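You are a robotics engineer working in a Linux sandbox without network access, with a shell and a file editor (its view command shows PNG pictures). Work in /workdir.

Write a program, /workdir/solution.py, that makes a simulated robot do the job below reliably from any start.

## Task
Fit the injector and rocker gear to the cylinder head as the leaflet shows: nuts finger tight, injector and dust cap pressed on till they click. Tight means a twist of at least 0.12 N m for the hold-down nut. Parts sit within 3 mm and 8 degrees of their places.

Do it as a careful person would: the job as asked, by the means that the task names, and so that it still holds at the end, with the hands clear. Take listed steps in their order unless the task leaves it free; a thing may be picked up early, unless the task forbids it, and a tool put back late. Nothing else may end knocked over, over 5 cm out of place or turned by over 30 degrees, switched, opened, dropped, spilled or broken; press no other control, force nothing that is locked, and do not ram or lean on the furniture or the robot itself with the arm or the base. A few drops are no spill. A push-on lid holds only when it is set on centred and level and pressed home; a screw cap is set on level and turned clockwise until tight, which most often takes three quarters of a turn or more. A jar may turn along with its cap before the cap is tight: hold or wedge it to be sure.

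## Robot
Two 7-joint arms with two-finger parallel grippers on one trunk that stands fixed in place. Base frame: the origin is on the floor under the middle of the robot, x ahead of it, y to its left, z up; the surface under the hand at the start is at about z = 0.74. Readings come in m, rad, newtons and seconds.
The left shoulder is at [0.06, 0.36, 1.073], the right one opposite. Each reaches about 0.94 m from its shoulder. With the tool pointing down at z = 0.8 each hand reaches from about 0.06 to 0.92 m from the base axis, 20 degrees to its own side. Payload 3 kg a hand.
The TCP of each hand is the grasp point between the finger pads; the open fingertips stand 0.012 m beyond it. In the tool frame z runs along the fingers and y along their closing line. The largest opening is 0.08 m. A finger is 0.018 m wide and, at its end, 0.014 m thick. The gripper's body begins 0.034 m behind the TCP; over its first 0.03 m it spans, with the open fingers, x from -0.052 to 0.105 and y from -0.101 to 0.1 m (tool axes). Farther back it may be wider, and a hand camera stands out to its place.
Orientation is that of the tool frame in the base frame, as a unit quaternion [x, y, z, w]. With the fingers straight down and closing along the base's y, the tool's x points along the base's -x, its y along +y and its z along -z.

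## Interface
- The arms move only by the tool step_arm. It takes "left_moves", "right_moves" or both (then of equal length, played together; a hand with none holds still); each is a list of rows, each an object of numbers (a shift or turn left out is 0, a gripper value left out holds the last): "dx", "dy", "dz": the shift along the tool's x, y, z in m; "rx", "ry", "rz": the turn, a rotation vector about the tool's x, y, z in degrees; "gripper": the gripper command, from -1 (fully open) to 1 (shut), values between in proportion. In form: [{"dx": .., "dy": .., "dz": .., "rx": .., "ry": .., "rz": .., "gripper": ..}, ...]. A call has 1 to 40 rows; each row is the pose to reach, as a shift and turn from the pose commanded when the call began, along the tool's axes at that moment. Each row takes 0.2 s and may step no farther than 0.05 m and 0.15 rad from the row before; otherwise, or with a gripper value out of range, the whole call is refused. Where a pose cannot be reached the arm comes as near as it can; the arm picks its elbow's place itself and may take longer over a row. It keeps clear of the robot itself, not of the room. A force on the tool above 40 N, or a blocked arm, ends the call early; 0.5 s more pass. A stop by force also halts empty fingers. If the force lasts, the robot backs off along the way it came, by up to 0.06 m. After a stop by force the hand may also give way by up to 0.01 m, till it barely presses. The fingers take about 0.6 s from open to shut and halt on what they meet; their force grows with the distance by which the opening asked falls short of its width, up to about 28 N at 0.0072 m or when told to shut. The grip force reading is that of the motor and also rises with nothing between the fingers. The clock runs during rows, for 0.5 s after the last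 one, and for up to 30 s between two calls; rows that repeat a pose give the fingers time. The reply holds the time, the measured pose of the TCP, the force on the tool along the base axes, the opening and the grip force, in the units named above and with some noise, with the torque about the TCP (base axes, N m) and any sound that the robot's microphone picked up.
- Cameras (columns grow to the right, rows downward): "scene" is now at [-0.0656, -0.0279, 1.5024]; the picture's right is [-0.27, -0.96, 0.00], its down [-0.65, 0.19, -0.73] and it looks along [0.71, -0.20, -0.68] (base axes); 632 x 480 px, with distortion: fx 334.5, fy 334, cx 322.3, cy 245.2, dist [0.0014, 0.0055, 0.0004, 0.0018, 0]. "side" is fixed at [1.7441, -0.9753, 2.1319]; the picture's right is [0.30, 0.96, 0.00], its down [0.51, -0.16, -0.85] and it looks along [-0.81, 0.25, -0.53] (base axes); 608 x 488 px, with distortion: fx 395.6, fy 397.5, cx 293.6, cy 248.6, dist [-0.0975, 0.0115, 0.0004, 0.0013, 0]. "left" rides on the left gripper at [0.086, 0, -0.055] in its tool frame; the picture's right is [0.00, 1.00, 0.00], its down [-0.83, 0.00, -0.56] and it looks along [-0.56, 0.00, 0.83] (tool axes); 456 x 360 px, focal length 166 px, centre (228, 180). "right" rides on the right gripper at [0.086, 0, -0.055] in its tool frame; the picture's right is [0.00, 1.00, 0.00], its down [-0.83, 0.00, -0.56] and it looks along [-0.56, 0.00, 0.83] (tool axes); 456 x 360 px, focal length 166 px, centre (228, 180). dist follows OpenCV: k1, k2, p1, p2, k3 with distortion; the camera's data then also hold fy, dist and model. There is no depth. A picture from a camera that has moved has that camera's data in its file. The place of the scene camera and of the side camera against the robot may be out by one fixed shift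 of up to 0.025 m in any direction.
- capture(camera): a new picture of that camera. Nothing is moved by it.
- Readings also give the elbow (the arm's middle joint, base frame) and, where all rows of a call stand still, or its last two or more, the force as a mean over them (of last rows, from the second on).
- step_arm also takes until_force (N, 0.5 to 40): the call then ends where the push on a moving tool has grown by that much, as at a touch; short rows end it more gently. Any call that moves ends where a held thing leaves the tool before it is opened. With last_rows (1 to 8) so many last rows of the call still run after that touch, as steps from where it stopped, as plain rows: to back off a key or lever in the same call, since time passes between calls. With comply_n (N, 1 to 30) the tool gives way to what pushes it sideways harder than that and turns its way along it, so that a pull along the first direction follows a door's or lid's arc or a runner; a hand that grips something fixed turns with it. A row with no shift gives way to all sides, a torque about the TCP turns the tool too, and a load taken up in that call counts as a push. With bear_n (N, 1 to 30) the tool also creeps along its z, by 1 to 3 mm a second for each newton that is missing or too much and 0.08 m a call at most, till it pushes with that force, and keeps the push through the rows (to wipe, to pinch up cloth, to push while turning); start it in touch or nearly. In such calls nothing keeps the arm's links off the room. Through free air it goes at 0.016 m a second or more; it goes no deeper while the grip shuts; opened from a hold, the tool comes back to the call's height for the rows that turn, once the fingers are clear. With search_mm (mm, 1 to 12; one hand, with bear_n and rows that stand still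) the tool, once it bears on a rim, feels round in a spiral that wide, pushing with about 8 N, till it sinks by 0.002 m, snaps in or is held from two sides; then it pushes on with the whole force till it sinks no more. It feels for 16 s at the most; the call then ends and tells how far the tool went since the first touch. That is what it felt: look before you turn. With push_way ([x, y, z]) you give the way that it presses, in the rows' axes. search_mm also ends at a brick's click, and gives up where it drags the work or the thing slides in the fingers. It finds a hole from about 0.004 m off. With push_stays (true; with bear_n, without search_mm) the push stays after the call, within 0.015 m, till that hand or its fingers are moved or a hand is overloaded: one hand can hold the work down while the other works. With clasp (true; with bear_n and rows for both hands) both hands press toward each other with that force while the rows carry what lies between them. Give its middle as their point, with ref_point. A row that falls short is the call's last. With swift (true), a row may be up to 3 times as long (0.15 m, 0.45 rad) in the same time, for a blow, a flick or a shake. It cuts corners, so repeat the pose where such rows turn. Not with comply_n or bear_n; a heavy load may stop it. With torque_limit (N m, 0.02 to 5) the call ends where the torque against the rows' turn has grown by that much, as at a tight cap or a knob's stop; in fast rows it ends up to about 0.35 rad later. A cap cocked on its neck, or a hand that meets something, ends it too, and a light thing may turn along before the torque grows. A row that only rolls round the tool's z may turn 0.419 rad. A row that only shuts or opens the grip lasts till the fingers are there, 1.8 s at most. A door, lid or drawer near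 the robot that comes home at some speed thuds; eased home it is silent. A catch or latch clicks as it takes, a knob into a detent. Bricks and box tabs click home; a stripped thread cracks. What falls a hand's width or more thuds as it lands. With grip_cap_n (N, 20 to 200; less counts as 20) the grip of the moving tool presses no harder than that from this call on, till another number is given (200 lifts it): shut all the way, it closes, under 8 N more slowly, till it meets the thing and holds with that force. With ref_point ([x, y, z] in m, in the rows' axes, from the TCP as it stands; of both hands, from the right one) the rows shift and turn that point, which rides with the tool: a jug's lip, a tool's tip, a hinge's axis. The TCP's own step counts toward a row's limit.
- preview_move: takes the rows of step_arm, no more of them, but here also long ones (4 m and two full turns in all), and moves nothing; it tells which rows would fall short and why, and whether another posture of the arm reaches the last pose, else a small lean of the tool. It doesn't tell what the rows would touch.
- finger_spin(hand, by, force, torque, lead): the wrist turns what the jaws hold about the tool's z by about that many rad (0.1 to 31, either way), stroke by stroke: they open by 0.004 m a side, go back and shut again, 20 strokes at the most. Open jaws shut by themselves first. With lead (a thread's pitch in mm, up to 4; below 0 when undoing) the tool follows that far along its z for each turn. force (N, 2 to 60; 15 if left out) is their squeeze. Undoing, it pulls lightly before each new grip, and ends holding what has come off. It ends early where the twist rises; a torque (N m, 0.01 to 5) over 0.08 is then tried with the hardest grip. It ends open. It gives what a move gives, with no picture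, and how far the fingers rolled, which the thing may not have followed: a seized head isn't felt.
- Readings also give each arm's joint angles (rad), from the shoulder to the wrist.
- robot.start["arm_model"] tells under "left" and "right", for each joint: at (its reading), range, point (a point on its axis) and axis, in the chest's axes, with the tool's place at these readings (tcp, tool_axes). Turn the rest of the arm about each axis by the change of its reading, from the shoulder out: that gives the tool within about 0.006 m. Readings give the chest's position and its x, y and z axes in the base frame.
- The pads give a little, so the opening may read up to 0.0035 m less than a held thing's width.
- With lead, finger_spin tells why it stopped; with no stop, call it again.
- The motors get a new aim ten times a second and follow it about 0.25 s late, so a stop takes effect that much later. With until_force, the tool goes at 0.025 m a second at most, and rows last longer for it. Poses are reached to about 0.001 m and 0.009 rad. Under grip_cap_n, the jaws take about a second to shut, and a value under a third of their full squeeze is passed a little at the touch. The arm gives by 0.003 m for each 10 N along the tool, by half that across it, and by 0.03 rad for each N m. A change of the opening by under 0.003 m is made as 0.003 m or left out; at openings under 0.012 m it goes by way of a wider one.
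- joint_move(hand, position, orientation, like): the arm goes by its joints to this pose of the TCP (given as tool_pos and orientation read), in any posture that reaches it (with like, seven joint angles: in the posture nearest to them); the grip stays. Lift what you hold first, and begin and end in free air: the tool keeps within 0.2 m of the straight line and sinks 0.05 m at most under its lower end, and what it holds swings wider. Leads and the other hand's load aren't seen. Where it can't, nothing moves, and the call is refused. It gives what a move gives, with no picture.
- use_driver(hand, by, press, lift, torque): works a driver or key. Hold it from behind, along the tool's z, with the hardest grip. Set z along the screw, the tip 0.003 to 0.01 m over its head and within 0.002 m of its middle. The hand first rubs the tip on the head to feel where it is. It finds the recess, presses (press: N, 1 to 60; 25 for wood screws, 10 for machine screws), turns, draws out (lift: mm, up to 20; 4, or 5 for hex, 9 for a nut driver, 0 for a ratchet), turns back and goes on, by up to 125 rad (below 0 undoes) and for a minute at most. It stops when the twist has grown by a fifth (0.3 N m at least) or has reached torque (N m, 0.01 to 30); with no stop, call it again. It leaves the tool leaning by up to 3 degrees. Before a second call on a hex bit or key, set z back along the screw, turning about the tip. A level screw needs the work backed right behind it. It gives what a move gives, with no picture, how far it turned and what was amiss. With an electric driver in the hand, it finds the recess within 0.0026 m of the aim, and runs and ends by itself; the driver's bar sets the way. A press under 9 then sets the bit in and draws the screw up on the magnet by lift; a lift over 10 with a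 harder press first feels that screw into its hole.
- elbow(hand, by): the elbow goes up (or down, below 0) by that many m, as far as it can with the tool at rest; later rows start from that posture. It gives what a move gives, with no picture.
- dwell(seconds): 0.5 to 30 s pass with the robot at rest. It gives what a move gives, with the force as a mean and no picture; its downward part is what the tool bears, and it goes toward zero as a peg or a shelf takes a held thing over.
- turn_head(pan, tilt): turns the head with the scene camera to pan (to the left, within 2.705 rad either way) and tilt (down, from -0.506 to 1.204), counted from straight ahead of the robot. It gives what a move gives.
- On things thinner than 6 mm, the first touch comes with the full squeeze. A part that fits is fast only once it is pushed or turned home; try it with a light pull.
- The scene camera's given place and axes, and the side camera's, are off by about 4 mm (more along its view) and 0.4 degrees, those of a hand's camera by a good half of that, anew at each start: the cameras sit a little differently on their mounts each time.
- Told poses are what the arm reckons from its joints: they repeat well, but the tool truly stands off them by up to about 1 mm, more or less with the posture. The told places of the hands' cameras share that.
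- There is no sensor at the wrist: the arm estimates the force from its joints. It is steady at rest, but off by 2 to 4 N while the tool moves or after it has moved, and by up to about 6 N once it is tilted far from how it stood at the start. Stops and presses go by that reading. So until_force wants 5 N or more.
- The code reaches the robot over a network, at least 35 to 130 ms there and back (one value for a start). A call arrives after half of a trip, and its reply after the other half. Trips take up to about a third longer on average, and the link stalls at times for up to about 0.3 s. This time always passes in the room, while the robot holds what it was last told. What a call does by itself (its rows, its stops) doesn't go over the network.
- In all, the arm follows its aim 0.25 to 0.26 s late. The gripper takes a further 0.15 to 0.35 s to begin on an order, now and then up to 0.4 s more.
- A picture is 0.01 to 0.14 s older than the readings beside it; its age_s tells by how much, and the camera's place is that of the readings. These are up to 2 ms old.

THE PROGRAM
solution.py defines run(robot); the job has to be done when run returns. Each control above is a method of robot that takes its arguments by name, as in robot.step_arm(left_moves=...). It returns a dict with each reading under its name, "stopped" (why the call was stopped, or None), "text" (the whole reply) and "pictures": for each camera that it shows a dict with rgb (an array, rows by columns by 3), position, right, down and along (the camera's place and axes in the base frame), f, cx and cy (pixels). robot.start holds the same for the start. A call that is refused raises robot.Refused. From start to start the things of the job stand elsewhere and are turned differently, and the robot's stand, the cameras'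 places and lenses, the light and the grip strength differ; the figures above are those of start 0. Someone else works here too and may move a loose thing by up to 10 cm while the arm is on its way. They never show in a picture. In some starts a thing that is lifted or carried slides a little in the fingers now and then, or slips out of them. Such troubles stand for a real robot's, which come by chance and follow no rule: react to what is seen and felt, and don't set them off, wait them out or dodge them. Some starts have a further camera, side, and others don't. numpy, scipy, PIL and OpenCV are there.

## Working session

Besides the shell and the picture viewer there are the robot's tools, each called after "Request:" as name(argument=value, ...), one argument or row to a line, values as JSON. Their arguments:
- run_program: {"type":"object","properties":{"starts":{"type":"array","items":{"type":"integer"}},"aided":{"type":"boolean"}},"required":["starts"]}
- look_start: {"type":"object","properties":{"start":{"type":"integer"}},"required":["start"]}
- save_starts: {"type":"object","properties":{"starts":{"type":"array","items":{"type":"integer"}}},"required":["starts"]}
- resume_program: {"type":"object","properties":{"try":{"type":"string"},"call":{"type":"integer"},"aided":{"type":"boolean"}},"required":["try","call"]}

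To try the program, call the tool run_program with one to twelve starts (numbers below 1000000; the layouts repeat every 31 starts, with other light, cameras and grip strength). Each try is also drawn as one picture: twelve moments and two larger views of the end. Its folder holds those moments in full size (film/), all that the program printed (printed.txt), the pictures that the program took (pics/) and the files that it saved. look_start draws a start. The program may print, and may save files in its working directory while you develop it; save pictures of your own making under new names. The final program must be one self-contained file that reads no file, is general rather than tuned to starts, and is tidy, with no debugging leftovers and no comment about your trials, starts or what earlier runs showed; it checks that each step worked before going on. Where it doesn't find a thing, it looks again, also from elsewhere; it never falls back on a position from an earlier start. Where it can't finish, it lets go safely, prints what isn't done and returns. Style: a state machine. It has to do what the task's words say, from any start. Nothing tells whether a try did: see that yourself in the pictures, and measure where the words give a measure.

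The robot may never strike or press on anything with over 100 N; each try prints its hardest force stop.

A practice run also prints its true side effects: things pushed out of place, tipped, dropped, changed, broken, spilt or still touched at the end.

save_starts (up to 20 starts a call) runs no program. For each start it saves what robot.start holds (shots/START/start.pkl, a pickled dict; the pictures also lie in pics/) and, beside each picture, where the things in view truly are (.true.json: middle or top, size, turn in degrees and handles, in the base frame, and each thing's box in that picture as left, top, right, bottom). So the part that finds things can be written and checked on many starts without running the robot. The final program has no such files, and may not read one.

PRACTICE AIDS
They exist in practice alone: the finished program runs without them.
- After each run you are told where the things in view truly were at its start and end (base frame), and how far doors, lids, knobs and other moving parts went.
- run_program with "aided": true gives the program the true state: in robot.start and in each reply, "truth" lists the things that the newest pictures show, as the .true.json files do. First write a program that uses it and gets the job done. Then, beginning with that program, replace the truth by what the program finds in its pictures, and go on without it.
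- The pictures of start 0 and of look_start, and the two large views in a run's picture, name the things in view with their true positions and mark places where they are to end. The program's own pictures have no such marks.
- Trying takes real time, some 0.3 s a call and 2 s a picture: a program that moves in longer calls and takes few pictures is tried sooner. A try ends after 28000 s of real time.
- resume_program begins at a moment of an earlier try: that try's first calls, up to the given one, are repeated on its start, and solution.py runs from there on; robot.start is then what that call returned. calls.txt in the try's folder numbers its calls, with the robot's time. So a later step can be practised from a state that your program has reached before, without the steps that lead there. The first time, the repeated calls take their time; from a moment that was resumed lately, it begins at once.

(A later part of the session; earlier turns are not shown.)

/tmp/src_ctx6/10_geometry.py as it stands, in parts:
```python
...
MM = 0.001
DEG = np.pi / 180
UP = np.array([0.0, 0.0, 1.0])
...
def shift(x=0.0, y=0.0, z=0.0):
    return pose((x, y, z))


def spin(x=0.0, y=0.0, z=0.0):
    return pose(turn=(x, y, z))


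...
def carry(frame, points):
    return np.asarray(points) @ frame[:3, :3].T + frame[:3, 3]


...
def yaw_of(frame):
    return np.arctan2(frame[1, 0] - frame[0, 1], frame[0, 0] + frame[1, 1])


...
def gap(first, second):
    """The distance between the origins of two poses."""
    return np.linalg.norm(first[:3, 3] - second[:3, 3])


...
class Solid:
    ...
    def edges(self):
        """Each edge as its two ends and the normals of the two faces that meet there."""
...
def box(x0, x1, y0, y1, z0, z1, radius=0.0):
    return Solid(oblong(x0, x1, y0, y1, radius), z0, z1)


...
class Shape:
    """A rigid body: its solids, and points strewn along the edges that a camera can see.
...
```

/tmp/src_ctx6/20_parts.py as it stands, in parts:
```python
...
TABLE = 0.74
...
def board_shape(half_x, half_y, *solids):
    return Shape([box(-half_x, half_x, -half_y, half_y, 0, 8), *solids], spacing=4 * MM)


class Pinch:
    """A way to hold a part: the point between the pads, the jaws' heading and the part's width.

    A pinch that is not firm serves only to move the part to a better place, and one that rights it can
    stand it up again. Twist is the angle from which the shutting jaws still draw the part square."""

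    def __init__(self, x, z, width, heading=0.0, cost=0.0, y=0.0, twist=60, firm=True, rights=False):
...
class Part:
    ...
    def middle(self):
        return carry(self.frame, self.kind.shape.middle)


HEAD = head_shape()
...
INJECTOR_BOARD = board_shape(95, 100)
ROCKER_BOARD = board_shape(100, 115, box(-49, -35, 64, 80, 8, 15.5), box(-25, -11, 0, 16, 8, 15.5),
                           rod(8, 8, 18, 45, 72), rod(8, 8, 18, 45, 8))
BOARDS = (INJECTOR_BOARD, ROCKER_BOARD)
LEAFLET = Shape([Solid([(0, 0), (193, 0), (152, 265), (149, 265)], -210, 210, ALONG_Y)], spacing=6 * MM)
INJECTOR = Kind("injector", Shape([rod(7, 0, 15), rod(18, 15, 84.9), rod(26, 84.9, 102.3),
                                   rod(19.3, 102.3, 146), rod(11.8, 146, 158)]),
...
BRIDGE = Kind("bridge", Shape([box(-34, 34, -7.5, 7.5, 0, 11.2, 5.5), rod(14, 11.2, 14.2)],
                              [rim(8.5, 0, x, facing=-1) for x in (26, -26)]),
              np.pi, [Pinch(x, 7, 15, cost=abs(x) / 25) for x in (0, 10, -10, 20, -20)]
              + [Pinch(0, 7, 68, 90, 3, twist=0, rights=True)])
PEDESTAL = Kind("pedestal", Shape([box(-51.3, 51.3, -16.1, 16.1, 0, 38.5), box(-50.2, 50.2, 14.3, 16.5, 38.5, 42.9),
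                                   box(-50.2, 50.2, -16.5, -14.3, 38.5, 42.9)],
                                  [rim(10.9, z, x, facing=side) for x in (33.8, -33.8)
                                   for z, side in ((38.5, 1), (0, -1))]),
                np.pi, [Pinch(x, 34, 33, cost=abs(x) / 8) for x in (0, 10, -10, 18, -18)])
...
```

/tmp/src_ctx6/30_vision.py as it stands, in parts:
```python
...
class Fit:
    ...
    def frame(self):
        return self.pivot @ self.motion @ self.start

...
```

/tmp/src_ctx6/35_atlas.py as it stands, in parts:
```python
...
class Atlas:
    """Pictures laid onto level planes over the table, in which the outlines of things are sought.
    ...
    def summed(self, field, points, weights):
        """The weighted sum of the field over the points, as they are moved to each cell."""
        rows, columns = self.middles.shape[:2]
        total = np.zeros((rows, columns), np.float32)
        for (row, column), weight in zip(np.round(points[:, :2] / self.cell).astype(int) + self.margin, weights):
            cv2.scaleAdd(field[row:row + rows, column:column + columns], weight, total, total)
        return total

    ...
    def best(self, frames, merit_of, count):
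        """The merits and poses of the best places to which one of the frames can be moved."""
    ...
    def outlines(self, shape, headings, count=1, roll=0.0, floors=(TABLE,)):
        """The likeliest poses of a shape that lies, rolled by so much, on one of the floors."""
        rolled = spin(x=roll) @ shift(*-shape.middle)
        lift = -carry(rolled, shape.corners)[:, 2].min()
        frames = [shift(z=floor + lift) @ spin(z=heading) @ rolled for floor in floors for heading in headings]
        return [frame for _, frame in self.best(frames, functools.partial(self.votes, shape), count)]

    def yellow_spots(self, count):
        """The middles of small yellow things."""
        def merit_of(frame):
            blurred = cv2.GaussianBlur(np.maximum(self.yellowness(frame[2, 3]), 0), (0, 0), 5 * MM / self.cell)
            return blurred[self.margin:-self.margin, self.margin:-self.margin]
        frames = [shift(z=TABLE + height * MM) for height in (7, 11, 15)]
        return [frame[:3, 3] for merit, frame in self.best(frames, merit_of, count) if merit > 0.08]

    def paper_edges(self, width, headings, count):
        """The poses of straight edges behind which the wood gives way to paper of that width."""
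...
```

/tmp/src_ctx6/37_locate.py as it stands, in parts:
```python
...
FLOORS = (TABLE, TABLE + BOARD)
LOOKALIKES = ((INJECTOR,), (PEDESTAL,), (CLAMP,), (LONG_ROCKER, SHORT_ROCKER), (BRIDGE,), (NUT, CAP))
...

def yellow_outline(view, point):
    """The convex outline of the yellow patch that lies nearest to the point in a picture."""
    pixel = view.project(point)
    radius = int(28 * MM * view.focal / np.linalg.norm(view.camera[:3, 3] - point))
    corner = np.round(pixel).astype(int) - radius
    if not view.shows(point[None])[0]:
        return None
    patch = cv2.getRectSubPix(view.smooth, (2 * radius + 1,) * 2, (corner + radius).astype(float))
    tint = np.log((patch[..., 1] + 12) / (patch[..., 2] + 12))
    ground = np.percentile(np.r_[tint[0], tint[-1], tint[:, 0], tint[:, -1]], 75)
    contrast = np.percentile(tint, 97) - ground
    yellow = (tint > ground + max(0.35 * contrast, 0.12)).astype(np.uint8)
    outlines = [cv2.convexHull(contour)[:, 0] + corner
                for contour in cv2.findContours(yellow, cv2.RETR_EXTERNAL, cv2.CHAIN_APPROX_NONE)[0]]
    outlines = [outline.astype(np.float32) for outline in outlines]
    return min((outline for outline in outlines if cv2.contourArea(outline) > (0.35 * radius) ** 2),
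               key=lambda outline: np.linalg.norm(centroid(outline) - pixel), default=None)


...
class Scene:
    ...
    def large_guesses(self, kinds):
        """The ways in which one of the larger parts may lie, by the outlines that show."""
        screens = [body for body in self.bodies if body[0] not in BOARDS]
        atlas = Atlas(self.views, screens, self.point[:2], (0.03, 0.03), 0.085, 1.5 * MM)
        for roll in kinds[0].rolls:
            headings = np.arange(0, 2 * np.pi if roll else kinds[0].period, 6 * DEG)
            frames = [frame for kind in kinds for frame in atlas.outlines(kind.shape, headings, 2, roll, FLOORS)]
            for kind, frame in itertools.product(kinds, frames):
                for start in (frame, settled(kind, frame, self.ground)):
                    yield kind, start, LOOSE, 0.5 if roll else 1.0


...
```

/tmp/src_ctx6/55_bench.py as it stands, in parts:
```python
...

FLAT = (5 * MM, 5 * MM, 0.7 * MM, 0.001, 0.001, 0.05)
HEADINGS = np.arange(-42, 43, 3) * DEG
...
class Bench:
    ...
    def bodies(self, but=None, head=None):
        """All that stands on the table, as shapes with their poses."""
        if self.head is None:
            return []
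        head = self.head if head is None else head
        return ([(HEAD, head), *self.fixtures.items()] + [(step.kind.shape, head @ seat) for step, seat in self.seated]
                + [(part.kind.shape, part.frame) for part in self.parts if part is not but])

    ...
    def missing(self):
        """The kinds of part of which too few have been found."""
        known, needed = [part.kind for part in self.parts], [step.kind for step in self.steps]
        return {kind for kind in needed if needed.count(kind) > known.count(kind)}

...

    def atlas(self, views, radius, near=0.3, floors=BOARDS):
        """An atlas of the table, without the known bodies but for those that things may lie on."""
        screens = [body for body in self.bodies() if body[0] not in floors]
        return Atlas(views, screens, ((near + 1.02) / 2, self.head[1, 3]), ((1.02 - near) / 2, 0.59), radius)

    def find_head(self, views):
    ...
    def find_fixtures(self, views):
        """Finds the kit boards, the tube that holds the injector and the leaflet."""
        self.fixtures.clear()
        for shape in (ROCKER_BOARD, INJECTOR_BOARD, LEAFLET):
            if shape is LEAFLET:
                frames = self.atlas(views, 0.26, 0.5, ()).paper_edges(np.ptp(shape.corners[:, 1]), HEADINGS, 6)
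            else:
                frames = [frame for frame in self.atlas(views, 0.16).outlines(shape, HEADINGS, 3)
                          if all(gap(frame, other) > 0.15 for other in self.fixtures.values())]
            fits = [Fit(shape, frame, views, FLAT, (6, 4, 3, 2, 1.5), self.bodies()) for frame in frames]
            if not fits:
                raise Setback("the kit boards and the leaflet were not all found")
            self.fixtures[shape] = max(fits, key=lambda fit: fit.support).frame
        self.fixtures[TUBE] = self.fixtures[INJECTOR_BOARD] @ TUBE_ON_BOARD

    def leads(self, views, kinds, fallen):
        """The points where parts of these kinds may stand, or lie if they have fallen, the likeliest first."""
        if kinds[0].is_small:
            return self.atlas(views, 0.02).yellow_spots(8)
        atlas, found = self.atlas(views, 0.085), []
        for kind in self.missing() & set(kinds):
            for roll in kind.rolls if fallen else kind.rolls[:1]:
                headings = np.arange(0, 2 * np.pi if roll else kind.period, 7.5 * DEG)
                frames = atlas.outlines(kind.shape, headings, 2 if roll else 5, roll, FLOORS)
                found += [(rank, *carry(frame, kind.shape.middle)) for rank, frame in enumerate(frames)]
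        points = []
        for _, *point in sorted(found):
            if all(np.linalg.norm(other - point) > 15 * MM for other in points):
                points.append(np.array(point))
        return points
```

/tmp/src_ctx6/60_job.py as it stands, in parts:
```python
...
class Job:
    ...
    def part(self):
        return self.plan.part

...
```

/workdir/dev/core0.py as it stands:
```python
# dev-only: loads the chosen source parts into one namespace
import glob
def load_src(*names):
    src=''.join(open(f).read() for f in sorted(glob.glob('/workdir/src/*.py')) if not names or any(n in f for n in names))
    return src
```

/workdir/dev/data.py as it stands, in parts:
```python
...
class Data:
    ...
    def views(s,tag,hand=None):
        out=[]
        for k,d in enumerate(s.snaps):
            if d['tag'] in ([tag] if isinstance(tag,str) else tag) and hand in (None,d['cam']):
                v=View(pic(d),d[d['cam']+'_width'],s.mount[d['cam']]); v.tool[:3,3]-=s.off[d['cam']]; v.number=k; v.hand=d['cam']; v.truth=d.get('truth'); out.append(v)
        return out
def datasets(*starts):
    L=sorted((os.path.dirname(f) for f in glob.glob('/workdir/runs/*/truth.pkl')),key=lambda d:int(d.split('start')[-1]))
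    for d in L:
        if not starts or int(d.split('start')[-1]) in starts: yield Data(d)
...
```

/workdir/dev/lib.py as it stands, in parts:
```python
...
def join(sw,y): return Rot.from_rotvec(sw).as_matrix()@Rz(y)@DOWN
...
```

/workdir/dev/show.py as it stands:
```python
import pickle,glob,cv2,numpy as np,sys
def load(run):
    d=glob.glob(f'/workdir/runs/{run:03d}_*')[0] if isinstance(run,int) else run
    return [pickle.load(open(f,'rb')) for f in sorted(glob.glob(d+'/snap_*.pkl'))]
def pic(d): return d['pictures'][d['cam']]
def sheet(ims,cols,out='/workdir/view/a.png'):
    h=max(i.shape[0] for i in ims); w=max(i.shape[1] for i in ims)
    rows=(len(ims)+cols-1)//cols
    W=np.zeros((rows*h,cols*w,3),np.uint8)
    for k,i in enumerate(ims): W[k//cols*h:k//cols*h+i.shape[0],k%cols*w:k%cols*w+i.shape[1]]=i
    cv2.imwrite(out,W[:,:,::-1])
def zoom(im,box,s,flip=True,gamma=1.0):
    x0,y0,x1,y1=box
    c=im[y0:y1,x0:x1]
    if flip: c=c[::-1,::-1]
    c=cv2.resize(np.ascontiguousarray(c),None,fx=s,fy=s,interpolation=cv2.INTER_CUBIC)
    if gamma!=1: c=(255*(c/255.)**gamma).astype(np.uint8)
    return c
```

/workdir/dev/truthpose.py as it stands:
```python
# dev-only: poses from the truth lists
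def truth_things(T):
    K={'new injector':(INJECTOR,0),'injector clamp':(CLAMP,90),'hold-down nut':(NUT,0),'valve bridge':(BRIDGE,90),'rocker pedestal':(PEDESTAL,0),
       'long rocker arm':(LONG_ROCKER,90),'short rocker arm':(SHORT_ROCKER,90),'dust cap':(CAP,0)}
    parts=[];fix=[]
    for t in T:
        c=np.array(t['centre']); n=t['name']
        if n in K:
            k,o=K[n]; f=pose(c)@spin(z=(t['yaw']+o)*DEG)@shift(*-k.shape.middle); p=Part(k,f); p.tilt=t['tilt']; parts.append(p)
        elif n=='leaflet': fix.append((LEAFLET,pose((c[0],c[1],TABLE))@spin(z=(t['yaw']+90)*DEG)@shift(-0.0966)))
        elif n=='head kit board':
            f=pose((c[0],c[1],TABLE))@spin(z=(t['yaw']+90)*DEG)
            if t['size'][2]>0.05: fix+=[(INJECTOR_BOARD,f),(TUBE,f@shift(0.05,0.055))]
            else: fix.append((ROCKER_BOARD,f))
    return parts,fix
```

```bash
cd /workdir && python3 - <<'EOF'
import re
def sub(f,a,b,n=1):
    s=open(f).read(); assert s.count(a)>=1,(f,a); open(f,'w').write(s.replace(a,b) if n==0 else s.replace(a,b,n))
sub('src/20_parts.py','''    return Shape([box(-half_x, half_x, -half_y, half_y, 0, 8), *solids], spacing=4 * MM)
''','''    return Shape([box(-half_x, half_x, -half_y, half_y, 0, 8), *solids], spacing=4 * MM)


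def marks_of(board):
    """The label and the rim of a board, which look much like the edges of a part."""
    (x, y, _), label = board.corners.max(0) / MM, 13
    return Shape([box(-x, label - x, -30, 30, 7, 8)] + [box(side * x - 0.5, side * x + 0.5, -y, y, 0, 8) for side in (1, -1)]
                 + [box(-x, x, side * y - 0.5, side * y + 0.5, 0, 8) for side in (1, -1)], spacing=0.1)
''')
sub('src/20_parts.py','''BOARDS = (INJECTOR_BOARD, ROCKER_BOARD)
''','''BOARDS = (INJECTOR_BOARD, ROCKER_BOARD)
MARKS = {board: marks_of(board) for board in BOARDS}
''')
EOF
cat > dev/t_lead.py <<'EOF'
exec(open('/workdir/dev/data.py').read())
for da in datasets(*map(int,sys.argv[1:])):
    h=da.head['right']; t=time.time(); V=da.views(('survey','calibrate')); txt=[]
    for mode in (0,1):
        B=[(HEAD,h)]+[(MARKS.get(s,s),f) for s,f in da.fix if mode or s not in BOARDS]
        out=[]
        for ks in LOOKALIKES[1:5]:
            A=Atlas(V,B,((0.3+1.02)/2,h[1,3]),((1.02-0.3)/2,0.59),0.085)
            for k in ks:
                frames=[shift(z=fl-carry(shift(*-k.shape.middle),k.shape.corners)[:,2].min())@spin(z=a)@shift(*-k.shape.middle) for fl in FLOORS for a in np.arange(0,k.period,7.5*DEG)]
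                S=A.best(frames,functools.partial(A.votes,k.shape),5)
                P=[p for p in da.parts if p.kind in ks]
                def ok(f): return any(np.linalg.norm((carry(f,k.shape.middle)-p.middle)[:2])<0.02 for p in P)
                out.append(k.name[:3]+' '+' '.join(f"{'*' if ok(f) else ''}{m*100:.0f}" for m,f in S[:5 if k is BRIDGE else 3]))
            B=B+[(p.kind.shape,p.frame) for p in da.parts if p.kind in ks]
        txt.append(' | '.join(out))
    print(da.start,txt[0],'\n  ',txt[1],flush=True)
EOF
(python3 dev/t_lead.py $(seq 0 15) > /tmp/l0.txt &  python3 dev/t_lead.py $(seq 16 70) > /tmp/l1.txt; wait); cat /tmp/l0.txt /tmp/l1.txt
```

```text
0 ped *54 34 34 | cla *61 29 28 | lon *38 *31 22 | sho *45 *31 24 | bri *48 46 45 *43 35 
   ped *54 34 34 | cla *61 29 28 | lon *39 *31 22 | sho *46 *32 25 | bri *48 *43 *35 29 29
1 ped *58 36 36 | cla *63 28 28 | lon *29 *29 24 | sho *33 *28 21 | bri *57 52 45 *37 37 
   ped *58 36 34 | cla *63 28 28 | lon *29 *29 24 | sho *33 *28 21 | bri *57 *33 33 32 32
2 ped *53 37 34 | cla *57 26 26 | lon *26 25 23 | sho *31 23 *23 | bri 46 *44 40 *40 38 
   ped *55 37 34 | cla *57 26 26 | lon *26 25 23 | sho *32 23 *23 | bri *48 *40 35 31 31
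3 ped *44 33 31 | cla *53 31 30 | lon *37 *36 25 | sho *42 *31 29 | bri *51 *48 42 40 32 
   ped *46 33 31 | cla *52 29 27 | lon *38 *38 27 | sho *43 *33 30 | bri *51 *48 31 30 30
4 ped *49 39 39 | cla *57 28 28 | lon *29 24 24 | sho *32 27 *26 | bri *61 53 *46 44 37 
   ped *49 39 38 | cla *57 25 25 | lon *30 25 24 | sho *34 28 *26 | bri *61 *46 34 *33 32
5 ped *53 32 30 | cla *56 23 23 | lon *34 *28 21 | sho *32 *31 22 | bri *57 *54 45 44 31 
   ped *53 32 30 | cla *56 23 22 | lon *34 *28 21 | sho *32 *31 22 | bri *57 *54 30 30 30
6 ped *49 37 35 | cla *55 27 26 | lon *34 26 *25 | sho *36 *29 28 | bri 51 *49 *43 40 34 
   ped *49 37 35 | cla *56 26 26 | lon *35 *25 24 | sho *36 *29 28 | bri *49 *43 *30 26 24
7 ped *69 38 36 | cla *57 28 28 | lon *27 *24 19 | sho *29 *25 21 | bri *46 *45 44 42 *35 
   ped *69 38 36 | cla *56 27 27 | lon *27 *24 19 | sho *29 *25 21 | bri *47 *46 *35 30 *28
8 ped *44 32 31 | cla *49 *30 30 | lon *32 *26 20 | sho *34 *30 21 | bri *51 *50 37 31 31 
   ped *46 32 31 | cla *45 27 26 | lon *32 *26 20 | sho *33 *30 21 | bri *53 *51 *31 30 29
9 ped *46 38 34 | cla *56 27 27 | lon *32 *25 *23 | sho *38 26 *24 | bri *52 *50 43 42 33 
   ped *46 38 34 | cla *56 27 27 | lon *34 *25 24 | sho *43 28 *24 | bri *52 *50 26 23 23
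10 ped *52 33 31 | cla *54 33 32 | lon *24 22 21 | sho *29 *22 19 | bri *51 46 *46 41 38 
   ped *52 33 30 | cla *50 29 27 | lon *24 22 21 | sho *29 *21 19 | bri *51 *49 29 28 28
11 ped *62 34 32 | cla *53 26 25 | lon *28 *22 21 | sho *34 *23 19 | bri *60 *50 47 42 33 
   ped *62 34 32 | cla *53 26 25 | lon *28 *23 21 | sho *34 *23 19 | bri *60 *52 31 31 30
12 ped *65 34 34 | cla *60 27 27 | lon *22 *21 18 | sho *25 *23 19 | bri *49 *48 44 38 36 
   ped *65 34 34 | cla *60 27 27 | lon *22 *22 19 | sho *25 *24 19 | bri *51 *48 29 29 29
13 ped *42 34 33 | cla *58 29 28 | lon *43 *28 24 | sho *35 *32 27 | bri *52 52 *49 36 *36 
   ped *43 34 33 | cla *58 29 28 | lon *43 *28 23 | sho *36 *32 28 | bri *53 *52 *37 30 29
14 ped *51 32 31 | cla *65 29 29 | lon *27 *26 20 | sho *30 *28 19 | bri *62 53 45 *40 32 
   ped *48 31 31 | cla *65 29 29 | lon *27 *26 18 | sho *30 *28 18 | bri *62 *40 *28 *28 28
15 ped *51 38 35 | cla *68 28 27 | lon *39 *28 26 | sho *38 *32 26 | bri *53 *53 48 41 41 
   ped *51 38 35 | cla *68 28 27 | lon *40 *28 26 | sho *40 *31 27 | bri *53 *53 36 32 31
16 ped *52 33 33 | cla *63 30 27 | lon *36 *29 23 | sho *36 *34 26 | bri *52 *47 43 43 32 
   ped *52 33 33 | cla *64 27 26 | lon *37 *29 23 | sho *37 *34 26 | bri *52 *50 30 29 29
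17 ped *54 35 35 | cla *47 25 22 | lon *31 *30 24 | sho *32 *28 21 | bri 53 48 *48 *47 42 
   ped *54 35 35 | cla *46 22 22 | lon *31 *30 20 | sho *32 *28 21 | bri *47 *46 35 32 30
18 ped *47 35 35 | cla *46 30 26 | lon *31 *23 23 | sho *31 *29 20 | bri *60 *49 47 40 38 
   ped *47 35 35 | cla *40 28 26 | lon *31 *23 23 | sho *31 *29 20 | bri *60 *49 38 33 32
19 ped *60 37 35 | cla *64 31 31 | lon *41 *25 22 | sho *36 *30 25 | bri *48 *40 33 31 31 
   ped *59 37 35 | cla *64 31 31 | lon *41 *25 22 | sho *36 *30 25 | bri *57 *48 *33 *30 *22
20 ped *42 39 37 | cla *58 28 28 | lon *43 *25 23 | sho *40 *29 26 | bri *60 *57 49 48 44 
   ped 39 *39 37 | cla *58 28 28 | lon *45 *25 24 | sho *41 *29 27 | bri *60 *57 33 31 30
21 ped *49 37 37 | cla *51 26 25 | lon *28 24 *23 | sho *29 *26 22 | bri *59 52 *49 33 33 
   ped *49 37 37 | cla *50 24 24 | lon *28 24 *23 | sho *31 *26 24 | bri *59 *49 32 32 31
22 ped *45 41 34 | cla *50 28 26 | lon *47 23 *23 | sho *41 *28 25 | bri *58 *47 45 44 34 
   ped *44 34 33 | cla *49 27 27 | lon *46 24 24 | sho *40 *28 27 | bri *58 *47 *30 26 26
23 ped *53 37 36 | cla *59 28 28 | lon *28 *21 19 | sho *26 *26 20 | bri *50 43 42 39 *37 
   ped *53 37 36 | cla *59 28 28 | lon *27 *21 19 | sho *26 *26 20 | bri *51 *33 28 25 24
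24 ped *53 38 35 | cla *55 33 28 | lon *29 *24 19 | sho *29 *27 *19 | bri *59 *52 46 38 35 
   ped *53 38 35 | cla *54 26 25 | lon *29 *24 17 | sho *29 *27 *19 | bri *59 *52 *32 23 22
25 ped *53 39 35 | cla *56 29 28 | lon *23 *21 19 | sho *26 *25 18 | bri *63 44 44 *39 33 
   ped *53 39 35 | cla *56 24 23 | lon *23 *21 18 | sho *26 *26 20 | bri *63 *38 *29 *25 *21
26 ped *46 33 32 | cla *51 24 24 | lon *42 *27 25 | sho *39 *31 27 | bri *54 47 35 34 33 
   ped *41 33 32 | cla *51 24 23 | lon *42 *27 25 | sho *39 *31 27 | bri *54 *33 30 30 30
27 ped *57 34 34 | cla *55 29 28 | lon *28 23 23 | sho *34 *22 21 | bri *49 *49 46 39 34 
   ped *58 34 34 | cla *56 28 28 | lon *32 23 23 | sho *38 24 *22 | bri *49 *49 34 32 32
28 ped *41 37 35 | cla *62 34 30 | lon *30 *29 25 | sho *34 *28 25 | bri *49 45 *42 37 35 
   ped *41 37 35 | cla *62 29 29 | lon *31 *29 25 | sho *34 *31 26 | bri *49 *41 35 32 31
29 ped 38 36 36 | cla *62 30 28 | lon *32 21 21 | sho *27 20 20 | bri *61 46 42 37 37 
   ped 38 36 36 | cla *62 28 28 | lon *32 21 21 | sho *27 20 20 | bri *61 *39 30 *29 24
30 ped *64 38 35 | cla *56 29 27 | lon *32 *31 22 | sho *38 *28 23 | bri *55 *46 41 39 37 
   ped *64 38 35 | cla *57 26 25 | lon *34 *31 22 | sho *40 *28 23 | bri *55 *47 *33 21 20
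```

```bash
cd /workdir && cat > dev/t_lead.py <<'EOF'
exec(open('/workdir/dev/data.py').read())
def votes2(self, shape, frame):
    up = frame[2, :3]
    upper = shape.sharp & (np.maximum(shape.first @ up, shape.second @ up) > 0.45)
    points = carry(frame, shape.points[upper])
    across = shape.tangents[upper] @ frame[:2, :3].T
    angles, lengths = np.arctan2(across[:, 0], -across[:, 1]), shape.lengths[upper]
    layers = np.round((points[:, 2] - TABLE) / self.layer).astype(int)
    left = (points - points.mean(0)) @ np.cross(UP, frame[:3, 0]) > 0
    h=[sum(self.summed(field, points[m], (lengths * wave(2 * angles))[m])
               for layer in np.unique(layers) for m in [(layers == layer) & side]
               for field, wave in zip(self.edges(layer), (np.cos, np.sin))) / lengths[side].sum() for side in (left,~left)]
    return np.sqrt(np.maximum(h[0],0)*np.maximum(h[1],0))
for da in datasets(*map(int,sys.argv[1:])):
    h=da.head['right']; t=time.time(); V=da.views(('survey','calibrate')); txt=[]
    for mode in (0,1):
        B=[(HEAD,h)]+[(MARKS.get(s,s),f) for s,f in da.fix]
        out=[]
        for ks in LOOKALIKES[1:5]:
            A=Atlas(V,B,((0.3+1.02)/2,h[1,3]),((1.02-0.3)/2,0.59),0.085)
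            for k in ks:
                frames=[shift(z=fl-carry(shift(*-k.shape.middle),k.shape.corners)[:,2].min())@spin(z=a)@shift(*-k.shape.middle) for fl in FLOORS for a in np.arange(0,k.period,7.5*DEG)]
                S=A.best(frames,functools.partial(votes2,A,k.shape) if mode else functools.partial(A.votes,k.shape),5)
                P=[p for p in da.parts if p.kind in ks]
                def ok(f): return any(np.linalg.norm((carry(f,k.shape.middle)-p.middle)[:2])<0.03 for p in P)
                out.append(k.name[:3]+' '+' '.join(f"{'*' if ok(f) else ''}{m*100:.0f}"+('' if ok(f) or k is not PEDESTAL else str(np.round(carry(f,k.shape.middle)[:2]-(0,h[1,3]),2))) for m,f in S[:4 if k is BRIDGE else 3]))
            B=B+[(p.kind.shape,p.frame) for p in da.parts if p.kind in ks]
        txt.append(' | '.join(out))
    print(da.start,txt[0],[p.tilt for p in da.parts if p.kind is PEDESTAL],'\n  ',txt[1],flush=True)
EOF
(python3 dev/t_lead.py 1 2 10 14 > /tmp/l0.txt &  python3 dev/t_lead.py 20 26 28 29 > /tmp/l1.txt; wait); cat /tmp/l0.txt /tmp/l1.txt
```

```text
1 ped *58 36[ 0.36 -0.59] 34[ 0.33 -0.52] | cla *63 28 28 | lon *29 *29 24 | sho *33 *28 21 | bri *57 *33 33 32 [0] 
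   ped *57 35[ 0.36 -0.59] 31[ 0.4  -0.58] | cla *63 28 28 | lon *29 *29 *20 | sho *32 *28 20 | bri *57 *33 31 30
2 ped *55 37[0.33 0.53] 34[ 0.37 -0.58] | cla *57 26 26 | lon *26 25 23 | sho *32 23 *23 | bri *48 *40 35 31 [0] 
   ped *55 33[ 0.37 -0.58] 30[ 0.69 -0.59] | cla *57 26 26 | lon *26 *22 *21 | sho *32 *23 *21 | bri *48 *40 27 26
10 ped *52 33[0.36 0.56] 30[0.68 0.56] | cla *50 29 27 | lon *24 22 21 | sho *29 *21 19 | bri *51 *49 29 28 [0] 
   ped *51 26[0.8  0.56] 25[0.51 0.56] | cla *49 28 27 | lon *24 *19 *18 | sho *29 *21 *17 | bri *51 *49 25 25
14 ped *48 31[ 0.53 -0.38] 31[ 0.37 -0.58] | cla *65 29 29 | lon *27 *26 18 | sho *30 *28 *18 | bri *62 *40 *28 *28 [7] 
   ped *48 28[ 0.87 -0.55] 24[ 1.   -0.35] | cla *64 29 28 | lon *27 *26 18 | sho *30 *28 *18 | bri *62 *40 *27 25
20 ped 39[ 0.36 -0.57] *39 37[0.37 0.58] | cla *58 28 28 | lon *45 *25 24 | sho *41 *29 27 | bri *60 *57 33 31 [6] 
   ped *38 35[0.37 0.58] 33[0.65 0.58] | cla *58 28 27 | lon *45 *25 23 | sho *41 *29 26 | bri *60 *56 22 21
26 ped *41 33[ 0.37 -0.58] 32[0.4  0.57] | cla *51 24 23 | lon *42 *27 25 | sho *39 *31 27 | bri *54 *33 30 30 [0] 
   ped *38 32[ 0.37 -0.58] 31[ 0.66 -0.59] | cla *51 24 23 | lon *42 *27 24 | sho *39 *31 26 | bri *53 *33 28 27
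28 ped *41 37[0.33 0.53] 35[ 0.33 -0.52] | cla *62 29 29 | lon *31 *29 25 | sho *34 *31 26 | bri *49 *41 35 32 [0] 
   ped *39 34[ 0.37 -0.59] 32[ 0.39 -0.59] | cla *61 29 29 | lon *31 *29 22 | sho *34 *31 26 | bri *49 *39 22 22
29 ped 38[0.36 0.57] 36[ 0.36 -0.58] 36[0.38 0.57] | cla *62 28 28 | lon *32 21 21 | sho *27 20 *20 | bri *61 *39 *30 *29 [11] 
   ped 34[ 0.36 -0.58] 32[ 0.66 -0.58] 32[0.4  0.57] | cla *62 28 28 | lon *31 18 17 | sho *26 *20 18 | bri *61 *39 *30 23
```

```bash
cd /workdir && cat > dev/t_c.py <<'EOF'
exec(open('/workdir/dev/data.py').read())
D=[];Y=[]
for da in datasets():
    h=da.head['right']; Y.append((da.start,*np.round(h[:2,3],2),round(yaw_of(h)/DEG)))
    D+=[(*p.middle[:2],p.middle[1]-h[1,3]) for p in da.parts]
    if da.start in (1,14,20,29):
        V=da.views(('survey','calibrate')); A=Atlas(V,[(HEAD,h)],(0.65,h[1,3]),(0.45,0.7),0.01); E=A.edges(0)[0]
        py=-E[60:250].mean(0); px=E[:,100:-100].mean(1); ys=A.places[0,:,1]-h[1,3]; xs=A.places[:,0,0]
        print(da.start,'y',[(round(float(ys[i]),3),round(float(py[i]),2)) for i in np.flatnonzero((py>0.4)&(py>=np.roll(py,1))&(py>np.roll(py,-1)))],'x',[(round(float(xs[i]),3),round(float(px[i]),2)) for i in np.flatnonzero((px>0.3)&(px>=np.roll(px,1))&(px>np.roll(px,-1)))])
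D=np.array(D); print(D.min(0),D.max(0),np.percentile(np.abs(D[:,2]),(90,95,99))); print([tuple(map(float,y)) for y in Y])
EOF
python3 dev/t_c.py
```

```text
1 y [(-0.608, 0.89), (0.605, 0.88), (0.61, 0.75), (0.615, 0.78)] x [(0.302, 0.81), (0.592, 0.36)]
14 y [(-0.605, 0.85), (0.605, 0.86), (0.615, 0.85)] x [(0.24, 0.34), (0.255, 0.79), (1.067, 0.49)]
20 y [(-0.605, 0.89), (0.607, 0.85), (0.615, 0.82)] x [(0.302, 0.86)]
29 y [(-0.605, 0.9), (0.605, 0.92), (0.615, 0.84)] x [(0.24, 0.38), (0.252, 0.75), (0.822, 0.31), (1.067, 0.5)]
[ 0.38 -0.77 -0.47] [0.93 0.45 0.43] [0.4  0.42 0.47]
[(0.0, 0.64, -0.21, 0.0), (1.0, 0.69, -0.06, 0.0), (2.0, 0.69, -0.06, 0.0), (3.0, 0.64, -0.01, 0.0), (4.0, 0.69, -0.16, 0.0), (5.0, 0.64, -0.01, 0.0), (6.0, 0.64, -0.11, 0.0), (7.0, 0.64, -0.11, 0.0), (8.0, 0.64, 0.04, 0.0), (9.0, 0.64, -0.11, 0.0), (10.0, 0.64, -0.01, 0.0), (11.0, 0.64, 0.04, 0.0), (12.0, 0.64, -0.21, 0.0), (13.0, 0.64, -0.21, 0.0), (14.0, 0.64, -0.31, 0.0), (15.0, 0.69, -0.06, 0.0), (16.0, 0.64, -0.01, 0.0), (17.0, 0.69, -0.36, 0.0), (18.0, 0.74, -0.11, 0.0), (19.0, 0.64, -0.11, 0.0), (20.0, 0.69, -0.16, 0.0), (21.0, 0.69, -0.16, 0.0), (22.0, 0.64, -0.06, 0.0), (23.0, 0.64, -0.16, 0.0), (24.0, 0.64, -0.16, 0.0), (25.0, 0.64, -0.11, 0.0), (26.0, 0.64, -0.06, 0.0), (27.0, 0.69, 0.04, 0.0), (28.0, 0.69, -0.06, 0.0), (29.0, 0.64, -0.11, 0.0), (30.0, 0.64, -0.11, 0.0)]
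```

```bash
cd /workdir && cat > /tmp/ed.py <<'EOF'
def sub(f,a,b):
    f='/workdir/src/'+f if not f.startswith('/') else f
    s=open(f).read(); assert s.count(a)==1,(f,s.count(a),a); open(f,'w').write(s.replace(a,b))
EOF
python3 - <<'EOF'
exec(open('/tmp/ed.py').read())
sub('20_parts.py','''    (x, y, _), label = board.corners.max(0) / MM, 13
    return Shape([box(-x, label - x, -30, 30, 7, 8)] + [box(side * x - 0.5, side * x + 0.5, -y, y, 0, 8) for side in (1, -1)]
                 + [box(-x, x, side * y - 0.5, side * y + 0.5, 0, 8) for side in (1, -1)], spacing=0.1)
''','''    x, y, _ = board.corners.max(0) / MM
    return Shape([box(-x, 14 - x, -31, 31, 7, 8), box(-x, 1 - x, -y, y, 0, 8), box(x - 1, x, -y, y, 0, 8),
                  box(-x, x, -y, 1 - y, 0, 8), box(-x, x, y - 1, y, 0, 8)], spacing=0.1)
''')
sub('37_locate.py','''def yellow_outline(''','''def screens(bodies):
    """The bodies as they hide or mimic loose parts, which may lie on the boards."""
    return [(MARKS.get(shape, shape), frame) for shape, frame in bodies]


def yellow_outline(''')
sub('37_locate.py','''        screens = [body for body in self.bodies if body[0] not in BOARDS]
        atlas = Atlas(self.views, screens, self.point[:2]''','''        atlas = Atlas(self.views, screens(self.bodies), self.point[:2]''')
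sub('55_bench.py','''    def atlas(self, views, radius, near=0.3, floors=BOARDS):
        """An atlas of the table, without the known bodies but for those that things may lie on."""
        screens = [body for body in self.bodies() if body[0] not in floors]
        return Atlas(views, screens, ((near + 1.02) / 2, self.head[1, 3]), ((1.02 - near) / 2, 0.59), radius)
''','''    def atlas(self, views, bodies, radius, border=0.0):
        """An atlas of the table about the head, without those bodies and without a border along its edges."""
        return Atlas(views, bodies, self.head[:2, 3] + (0.01, 0), (0.39 - border, 0.59 - border), radius)
''')
sub('55_bench.py','''                frames = self.atlas(views, 0.26, 0.5, ()).paper_edges(np.ptp(shape.corners[:, 1]), HEADINGS, 6)
            else:
                frames = [frame for frame in self.atlas(views, 0.16).outlines(shape, HEADINGS, 3)
                          if all(gap(frame, other) > 0.15 for other in self.fixtures.values())]
''','''                atlas = Atlas(views, self.bodies(), (0.76, self.head[1, 3]), (0.26, 0.59), 0.26)
                frames = atlas.paper_edges(np.ptp(shape.corners[:, 1]), HEADINGS, 6)
            else:
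                atlas = self.atlas(views, screens(self.bodies()), 0.16)
                frames = [frame for frame in atlas.outlines(shape, HEADINGS, 3)
                          if all(gap(frame, other) > 0.15 for other in self.fixtures.values())]
''')
sub('55_bench.py','''    def leads(self, views, kinds, fallen):
        """The points where parts of these kinds may stand, or lie if they have fallen, the likeliest first."""
        if kinds[0].is_small:
            return self.atlas(views, 0.02).yellow_spots(8)
        atlas, found = self.atlas(views, 0.085), []
        for kind in self.missing() & set(kinds):
            for roll in kind.rolls if fallen else kind.rolls[:1]:
''','''    def leads(self, views, kinds, thorough):
        """The points where parts of these kinds may lie, the likeliest first.

        A thorough search takes in the table's edges and parts that have fallen over."""
        if kinds[0].is_small:
            return self.atlas(views, [body for body in self.bodies() if body[0] not in BOARDS], 0.02).yellow_spots(8)
        atlas, found = self.atlas(views, screens(self.bodies()), 0.085, 0 if thorough else 0.07), []
        for kind in self.missing() & set(kinds):
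            for roll in kind.rolls if thorough else kind.rolls[:1]:
''')
sub('55_bench.py','''FLAT = (5 * MM, 5 * MM, 0.7 * MM''','''FLAT = (5 * MM, 5 * MM, 0.1 * MM''')
EOF
grep -E "^==|recognise|follow|EXC|SLID|leant|stopped" runs/020_start41/log.txt | sed -n '/find_parts/,/choose \[inj/p;/choose \[long rocker/,$p' | grep -v -E "^== (recover|choose)" | cut -c1-200 | head -44
```

```text
== find_parts [injector] #67 t=107 cpu=22 mb=216 pic 20
  follow d=1.3 injector v[0, 1, 2, 3] sup 0.65 moved [ 0.2 -1.4  1. ][0.4 0.1 0. ] at [689.4 294.9 751.1] lean 0 err [-0.5 -0.5 -0.9] true tilt 0 yaw -90.0
  recognise pedestal v[20, 21] sup 0.39 moved [-0.2  0.3 -0.5][-0.  -0.1 -0.4] at [ 374.1 -246.8  739.5] lean 0 err [-2.  -0.7 -0. ] true tilt 0 yaw 136.0
  recognise nothing at [780.  547.3 769.4]
  recognise pedestal v[24, 25] sup 0.50 moved [-0.  -0.  -0.1][ 0. -0. -0.] at [ 374.5 -246.   739.9] lean 0 err [-1.5 -0.   0.3] true tilt 0 yaw 136.0
  recognise clamp v[26, 27] sup 0.61 moved [-0.  -0.   1.2][-0.4  1.3 -0.1] at [734.4 224.2 748. ] lean 6 err [-0.3 -0.8 -0.4] true tilt 6 yaw 77.0
  recognise short rocker v[28, 29] sup 0.61 moved [ 0.9  1.6 -0.3][-0.  -0.   0.1] at [ 849.7 -292.3  739.7] lean 0 err [ 0.2  0.2 -0.3] true tilt 0 yaw 59.0
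  recognise long rocker v[30, 31] sup 0.35 moved [ 1.3 -1.7 -5.1][-7.   0.1  1. ] at [741.  582.2 752.9] lean 97 err [-43.7 722.6  -3.9] true tilt 114 yaw -93.0
  recognise nothing at [714.3 596.6 751.1]
  recognise nothing at [ 747.5 -122.7  763. ]
  recognise long rocker v[36, 37] sup 0.35 moved [ 3.1  1.5 -2.3][3.8 0.6 0.3] at [423.4 614.7 756. ] lean 96 err [-360.9  725.8   -2.9] true tilt 114 yaw -93.0
  recognise long rocker v[38, 39] sup 0.36 moved [-0.2 -0.1  0.1][ 0.5 -0.8 -0.1] at [449.5 582.4 757.3] lean 90 err [-335.   723.2   -0.6] true tilt 114 yaw -93.0
  recognise long rocker v[40, 41] sup 0.36 moved [ 1.  -1.5 -5.5][-6.5  0.4  1. ] at [425.3 582.3 752.2] lean 96 err [-359.5  722.8   -4.3] true tilt 114 yaw -93.0
  recognise long rocker v[42, 43] sup 0.35 moved [-0.4 -0.3 -0.2][ 0.2 -0.1 -0.2] at [427.3 582.3 756.8] lean 90 err [-357.3  722.9   -0.9] true tilt 114 yaw -93.0
  recognise long rocker v[44, 45] sup 0.35 moved [ 2.1 -1.7 -5.5][-6.9  0.1  1. ] at [703.8 582.1 752.4] lean 97 err [-80.9 722.6  -4.3] true tilt 114 yaw -93.0
  recognise long rocker v[46, 47] sup 0.30 moved [ 3.2 -2.2 -3.9][-12.6   1.9   0.1] at [716.3 584.  755.9] lean 105 err [-68.2 723.9  -4.5] true tilt 114 yaw -93.0
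  recognise bridge v[48, 49] sup 0.63 moved [ 0.5 -0.6  0.2][1.4 0.1 0.3] at [ 666.  -205.2  748.2] lean 1 err [ 0.  -0.4  0.3] true tilt 0 yaw 78.0
  recognise bridge v[50, 51] sup 0.56 moved [-0.1  0.1  0.9][-0.2 -0.1  0.1] at [ 525.5 -176.   746.1] lean 9 err [-0.6  0.   0.2] true tilt 10 yaw 85.0
  recognise dust cap v[52, 53] sup 0.66 moved [-0.9  1.1  1.2][-0.3  0.3  0.9] at [639.1 141.1 748.3] lean 1 err [-0.   0.   0.6] true tilt 0 yaw -45.0
  recognise nut v[54, 55] sup 0.60 moved [0.  0.  0.1][ 0. -0.  0.] at [492.9 164.  740.1] lean 0 err [-0.1  0.  -0.6] true tilt 0 yaw 52.0
  recognise nut v[56, 57] sup 0.37 moved [ 0.  -0.1 -1. ][ 0.1  0.  -2. ] at [653.1 256.8 757.8] lean 180 err [49.1 20.8 -2.5] true tilt 0 yaw -175.0
  recognise nut v[58, 59] sup 0.52 moved [-0.  -0.2  0.9][ 0.   0.  -1.3] at [602.7 235.4 747.1] lean 0 err [-1.3 -0.6 -0.6] true tilt 0 yaw -175.0
== inspect [long rocker] #396 t=765 cpu=108 mb=222 pic 96 plan left cost 17.0 pitch 66 x 0 depth -1.0 open 35 seat False lean 24
  follow d=3.5 long rocker v[96, 97] sup 0.11 moved [ 1.7 -0.4 -2.2][-0.1  1.8 -1.5] at [450.8 581.3 754.4] lean 90 err [-333.3  722.7   -2.7] true tilt 114 yaw -93.0
  EXC Setback('the long rocker does not lie as it did')
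== find_again [long rocker] #403 t=784 cpu=108 mb=222 pic 98
  recognise long rocker v[98, 99] sup 0.34 moved [ 0.4 -0.2 -0.2][0.4 0.1 0.1] at [437.5 582.5 756.7] lean 90 err [-347.1  723.1   -0.9] true tilt 114 yaw -93.0
  recognise long rocker v[100, 101] sup 0.35 moved [ 0.9 -0.2 -0.1][ 0.3 -0.3 -0. ] at [431.8 582.3 756.9] lean 90 err [-352.8  723.    -0.8] true tilt 114 yaw -93.0
== survey [long rocker] #415 t=803 cpu=115 mb=222 pic 102
== find_parts [long rocker] #448 t=850 cpu=115 mb=222 pic 112
== find_parts [long rocker] #448 t=850 cpu=115 mb=222 pic 112
  recognise nothing at [ 540.  -300.2  755. ]
  recognise nothing at [ 540.  -300.2  755. ]
  recognise nothing at [ 540.  -237.7  755. ]
  recognise nothing at [ 540.  -237.7  755. ]
  recognise long rocker v[116, 117] sup 0.34 moved [ 0.5  0.2 -1.1][-2.5  4.   0.7] at [445.2 581.9 755.3] lean 95 err [-339.5  722.4   -1.7] true tilt 114 yaw -93.0
  recognise long rocker v[116, 117] sup 0.34 moved [ 0.5  0.2 -1.1][-2.5  4.   0.7] at [445.2 581.9 755.3] lean 95 err [-339.5  722.4   -1.7] true tilt 114 yaw -93.0
  recognise long rocker v[118, 119] sup 0.36 moved [ 0.4  0.2 -3.5][ 2.3 -4.7  0.6] at [422.  582.4 754.3] lean 88 err [-362.6  723.1   -2.3] true tilt 114 yaw -93.0
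  recognise long rocker v[118, 119] sup 0.36 moved [ 0.4  0.2 -3.5][ 2.3 -4.7  0.6] at [422.  582.4 754.3] lean 88 err [-362.6  723.1   -2.3] true tilt 114 yaw -93.0
  recognise long rocker v[120, 121] sup 0.34 moved [ 1.7 -0.1 -1.1][-3.8  2.2  0.5] at [474.8 581.6 756.4] lean 96 err [-309.8  722.1   -1.7] true tilt 114 yaw -93.0
  recognise long rocker v[120, 121] sup 0.34 moved [ 1.7 -0.1 -1.1][-3.8  2.2  0.5] at [474.8 581.6 756.4] lean 96 err [-309.8  722.1   -1.7] true tilt 114 yaw -93.0
  recognise long rocker v[122, 123] sup 0.37 moved [-0.2 -0.1 -0. ][ 0.5 -0.4 -0. ] at [502.2 582.4 757. ] lean 90 err [-282.4  723.1   -0.7] true tilt 114 yaw -93.0
  recognise long rocker v[122, 123] sup 0.37 moved [-0.2 -0.1 -0. ][ 0.5 -0.4 -0. ] at [502.2 582.4 757. ] lean 90 err [-282.4  723.1   -0.7] true tilt 114 yaw -93.0
  recognise nothing at [540.  207.3 763. ]
```

```bash
cd /workdir && grep -H SLID runs/02*/log.txt runs/018*/log.txt | cut -c6-190; grep -H "see_held" runs/02*/log.txt runs/018*/log.txt | awk '{for(i=1;i<=NF;i++) if($i=="sup" && $(i+1)<0.36) print}' | cut -c6-190; grep -il -E "slid|slip|moved by|shov" runs/*/printed.txt runs/*/calls.txt | head; grep -h -i -o -E "(left|slid|slip)[a-z ]* the (tool|fingers)[a-z ]*" runs/*/log.txt | sort | uniq -c
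```

```text
020_start33/log.txt:  see_held nut v[92] sup 0.71 SLID change [-0.  -0.2  2.1][ 0.2 -0.7  0. ] err [ 0.5 -0.5  0.3] true tilt 0 yaw -38.0
020_start33/log.txt:  see_held long rocker v[116] sup 0.48 SLID change [0.6 0.7 0.3][-0.7 -2.7  0. ] err [ 0.  -0.8 -1.8] true tilt 5 yaw -32.0
020_start33/log.txt:  see_held long rocker v[117] sup 0.59 SLID change [-0.3  0.3  0.4][ 0.1  2.5 -0.3] err [ 0.1 -0.  -0.1] true tilt 3 yaw -90.0
020_start48/log.txt:  see_held pedestal v[154] sup 0.47 SLID change [ 0.8  0.8 -3.8][ 1.1 -0.5 -0. ] err [ 2.   0.4 -4. ] true tilt 13 yaw 84.0
020_start48/log.txt:  see_held nut v[188] sup 0.66 SLID change [-1.2 -0.   0.7][-0.1  8.8 -0. ] err [ 0.3 -0.7 -0.4] true tilt 103 yaw -4.0
020_start48/log.txt:  see_held nut v[194] sup 0.43 SLID change [ 5.6 -0.  -1.9][ 0.4 -7.7  0.1] err [ 2.1  1.2 -4.9] true tilt 97 yaw 136.0
020_start48/log.txt:  see_held nut v[195] sup 0.59 SLID change [ 1.9  0.3 -1.9][ 0.5 -1.7  0.1] err [ 6.1 -0.5 -3.2] true tilt 34 yaw 151.0
020_start62/log.txt:  see_held nut v[114] sup 0.65 SLID change [ 0.1 -0.  -2.1][ 0.  -0.5 -0. ] err [ 1.3 -0.1 -1. ] true tilt 0 yaw 91.0
020_start69/log.txt:  see_held bridge v[74] sup 0.65 SLID change [ 1.2  0.1 -2.3][ 0.1  3.2 -0.1] err [ 0.6  1.1 -2.1] true tilt 1 yaw 140.0
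018_start31/log.txt:  see_held bridge v[90] sup 0.47 SLID change [-0.1 -0.2  0.8][-0.1  1.5  0. ] err [ 0.5 -0.   1.9] true tilt 1 yaw 90.0
018_start34/log.txt:  see_held nut v[57] sup 0.73 SLID change [-1.5  0.   1.4][-0.1  1.4  0. ] err [-2.3 -0.2  0.6] true tilt 0 yaw -151.0
018_start34/log.txt:  see_held pedestal v[78] sup 0.47 SLID change [ 0.7 -0.4 -1.6][ 0.5 -1.1 -0.4] err [ 0.8 -0.8 -1.3] true tilt 6 yaw -176.0
018_start34/log.txt:  see_held long rocker v[88] sup 0.18 SLID change [-1.4 -0.2  2.1][0.5 8.  1.5] err [ 2.6 17.4  6.9] true tilt 6 yaw -79.0
018_start34/log.txt:  see_held dust cap v[119] sup 0.69 SLID change [ 0.9 -0.  -1.2][-0.2  0.9  0. ] err [-0.5 -1.3 -1.5] true tilt 0 yaw 53.0
018_start38/log.txt:  see_held clamp v[80] sup 0.60 SLID change [ 3.3  0.5 -0.1][-0.9  0.2  0.2] err [-0.3 -1.   0.3] true tilt 0 yaw -28.0
018_start39/log.txt:  see_held nut v[56] sup 0.60 SLID change [ 1.7  0.1 -0.6][ 0.2 -3.1  0. ] err [-0.2 -1.6 -1.3] true tilt 0 yaw -43.0
018_start39/log.txt:  see_held nut v[57] sup 0.55 SLID change [-1.6  0.2  1.1][0.  2.9 0.1] err [-0.9 -0.9 -0.3] true tilt 3 yaw 30.0
018_start39/log.txt:  see_held pedestal v[74] sup 0.41 SLID change [ 1.3  0.5 -3. ][-0.5 -1.9  0.6] err [-0.2  0.2 -1.9] true tilt 7 yaw 153.0
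018_start40/log.txt:  see_held bridge v[72] sup 0.27 SLID change [-0.9 -0.8 -2.4][ 0.3  4.7 -1.1] err [ 1.9  0.2 -1.4] true tilt 1 yaw -90.0
018_start43/log.txt:  see_held clamp v[74] sup 0.56 SLID change [ 1.7  0.3 -1.1][ 0.6 -0.4 -0.3] err [ 0.   1.9 -2.9] true tilt 0 yaw -8.0
018_start47/log.txt:  see_held nut v[55] sup 0.66 SLID change [-1.6  0.   1.7][ 0.1 -0.1 -0.1] err [-1.2 -0.3  1.1] true tilt 0 yaw -31.0
020_start41/log.txt:  see_held bridge v[88] sup 0.32  change [-0.2 -0.1 -0. ][-0.  -0.4  0.3] err [ 0.   0.1 -0. ] true tilt 1 yaw -90.0
020_start69/log.txt:  see_held bridge v[76] sup 0.17  change [-0.2 -0.  -0.1][-0. -0.  0.] err [-1.1 -0.5 -2.2] true tilt 6 yaw -90.0
020_start69/log.txt:  see_held short rocker v[98] sup 0.19  change [-0.2  0.5  0. ][-0.   1.1  0.2] err [-1.7  2.4  0.5] true tilt 0 yaw -49.0
020_start69/log.txt:  see_held short rocker v[99] sup 0.23  change [-0.2 -0.  -0. ][-0.   0.5 -0.6] err [-0.4  3.7  0.7] true tilt 1 yaw -76.0
020_start69/log.txt:  see_held short rocker v[100] sup 0.23  change [ 0.3 -0.  -0.1][-0. -0.  0.] err [-0.2  3.5  0.1] true tilt 2 yaw -76.0
018_start34/log.txt:  see_held long rocker v[88] sup 0.18 SLID change [-1.4 -0.2  2.1][0.5 8.  1.5] err [ 2.6 17.4  6.9] true tilt 6 yaw -79.0
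018_start34/log.txt:  see_held long rocker v[89] sup 0.13  change [-0.2  0.1  0. ][ 0.   0.2 -0.1] err [17.6 -3.3  5.1] true tilt 9 yaw -172.0
018_start40/log.txt:  see_held bridge v[70] sup 0.30  change [1.6 0.4 0.9][-0.1 -1.4  0.4] err [-0.7 -1.8 -0. ] true tilt 1 yaw 173.0
018_start40/log.txt:  see_held bridge v[71] sup 0.29  change [-0.5  0.6  0.1][-0.2 -0.7  0.8] err [ 1.8 -0.6  0.5] true tilt 0 yaw -90.0
018_start40/log.txt:  see_held bridge v[72] sup 0.27 SLID change [-0.9 -0.8 -2.4][ 0.3  4.7 -1.1] err [ 1.9  0.2 -1.4] true tilt 1 yaw -90.0
018_start40/log.txt:  see_held bridge v[73] sup 0.32  change [-0.   0.2 -0.2][ 0.1  0.6 -0.2] err [ 2.5  1.  -1.8] true tilt 4 yaw -89.0
      2 left the tool
```

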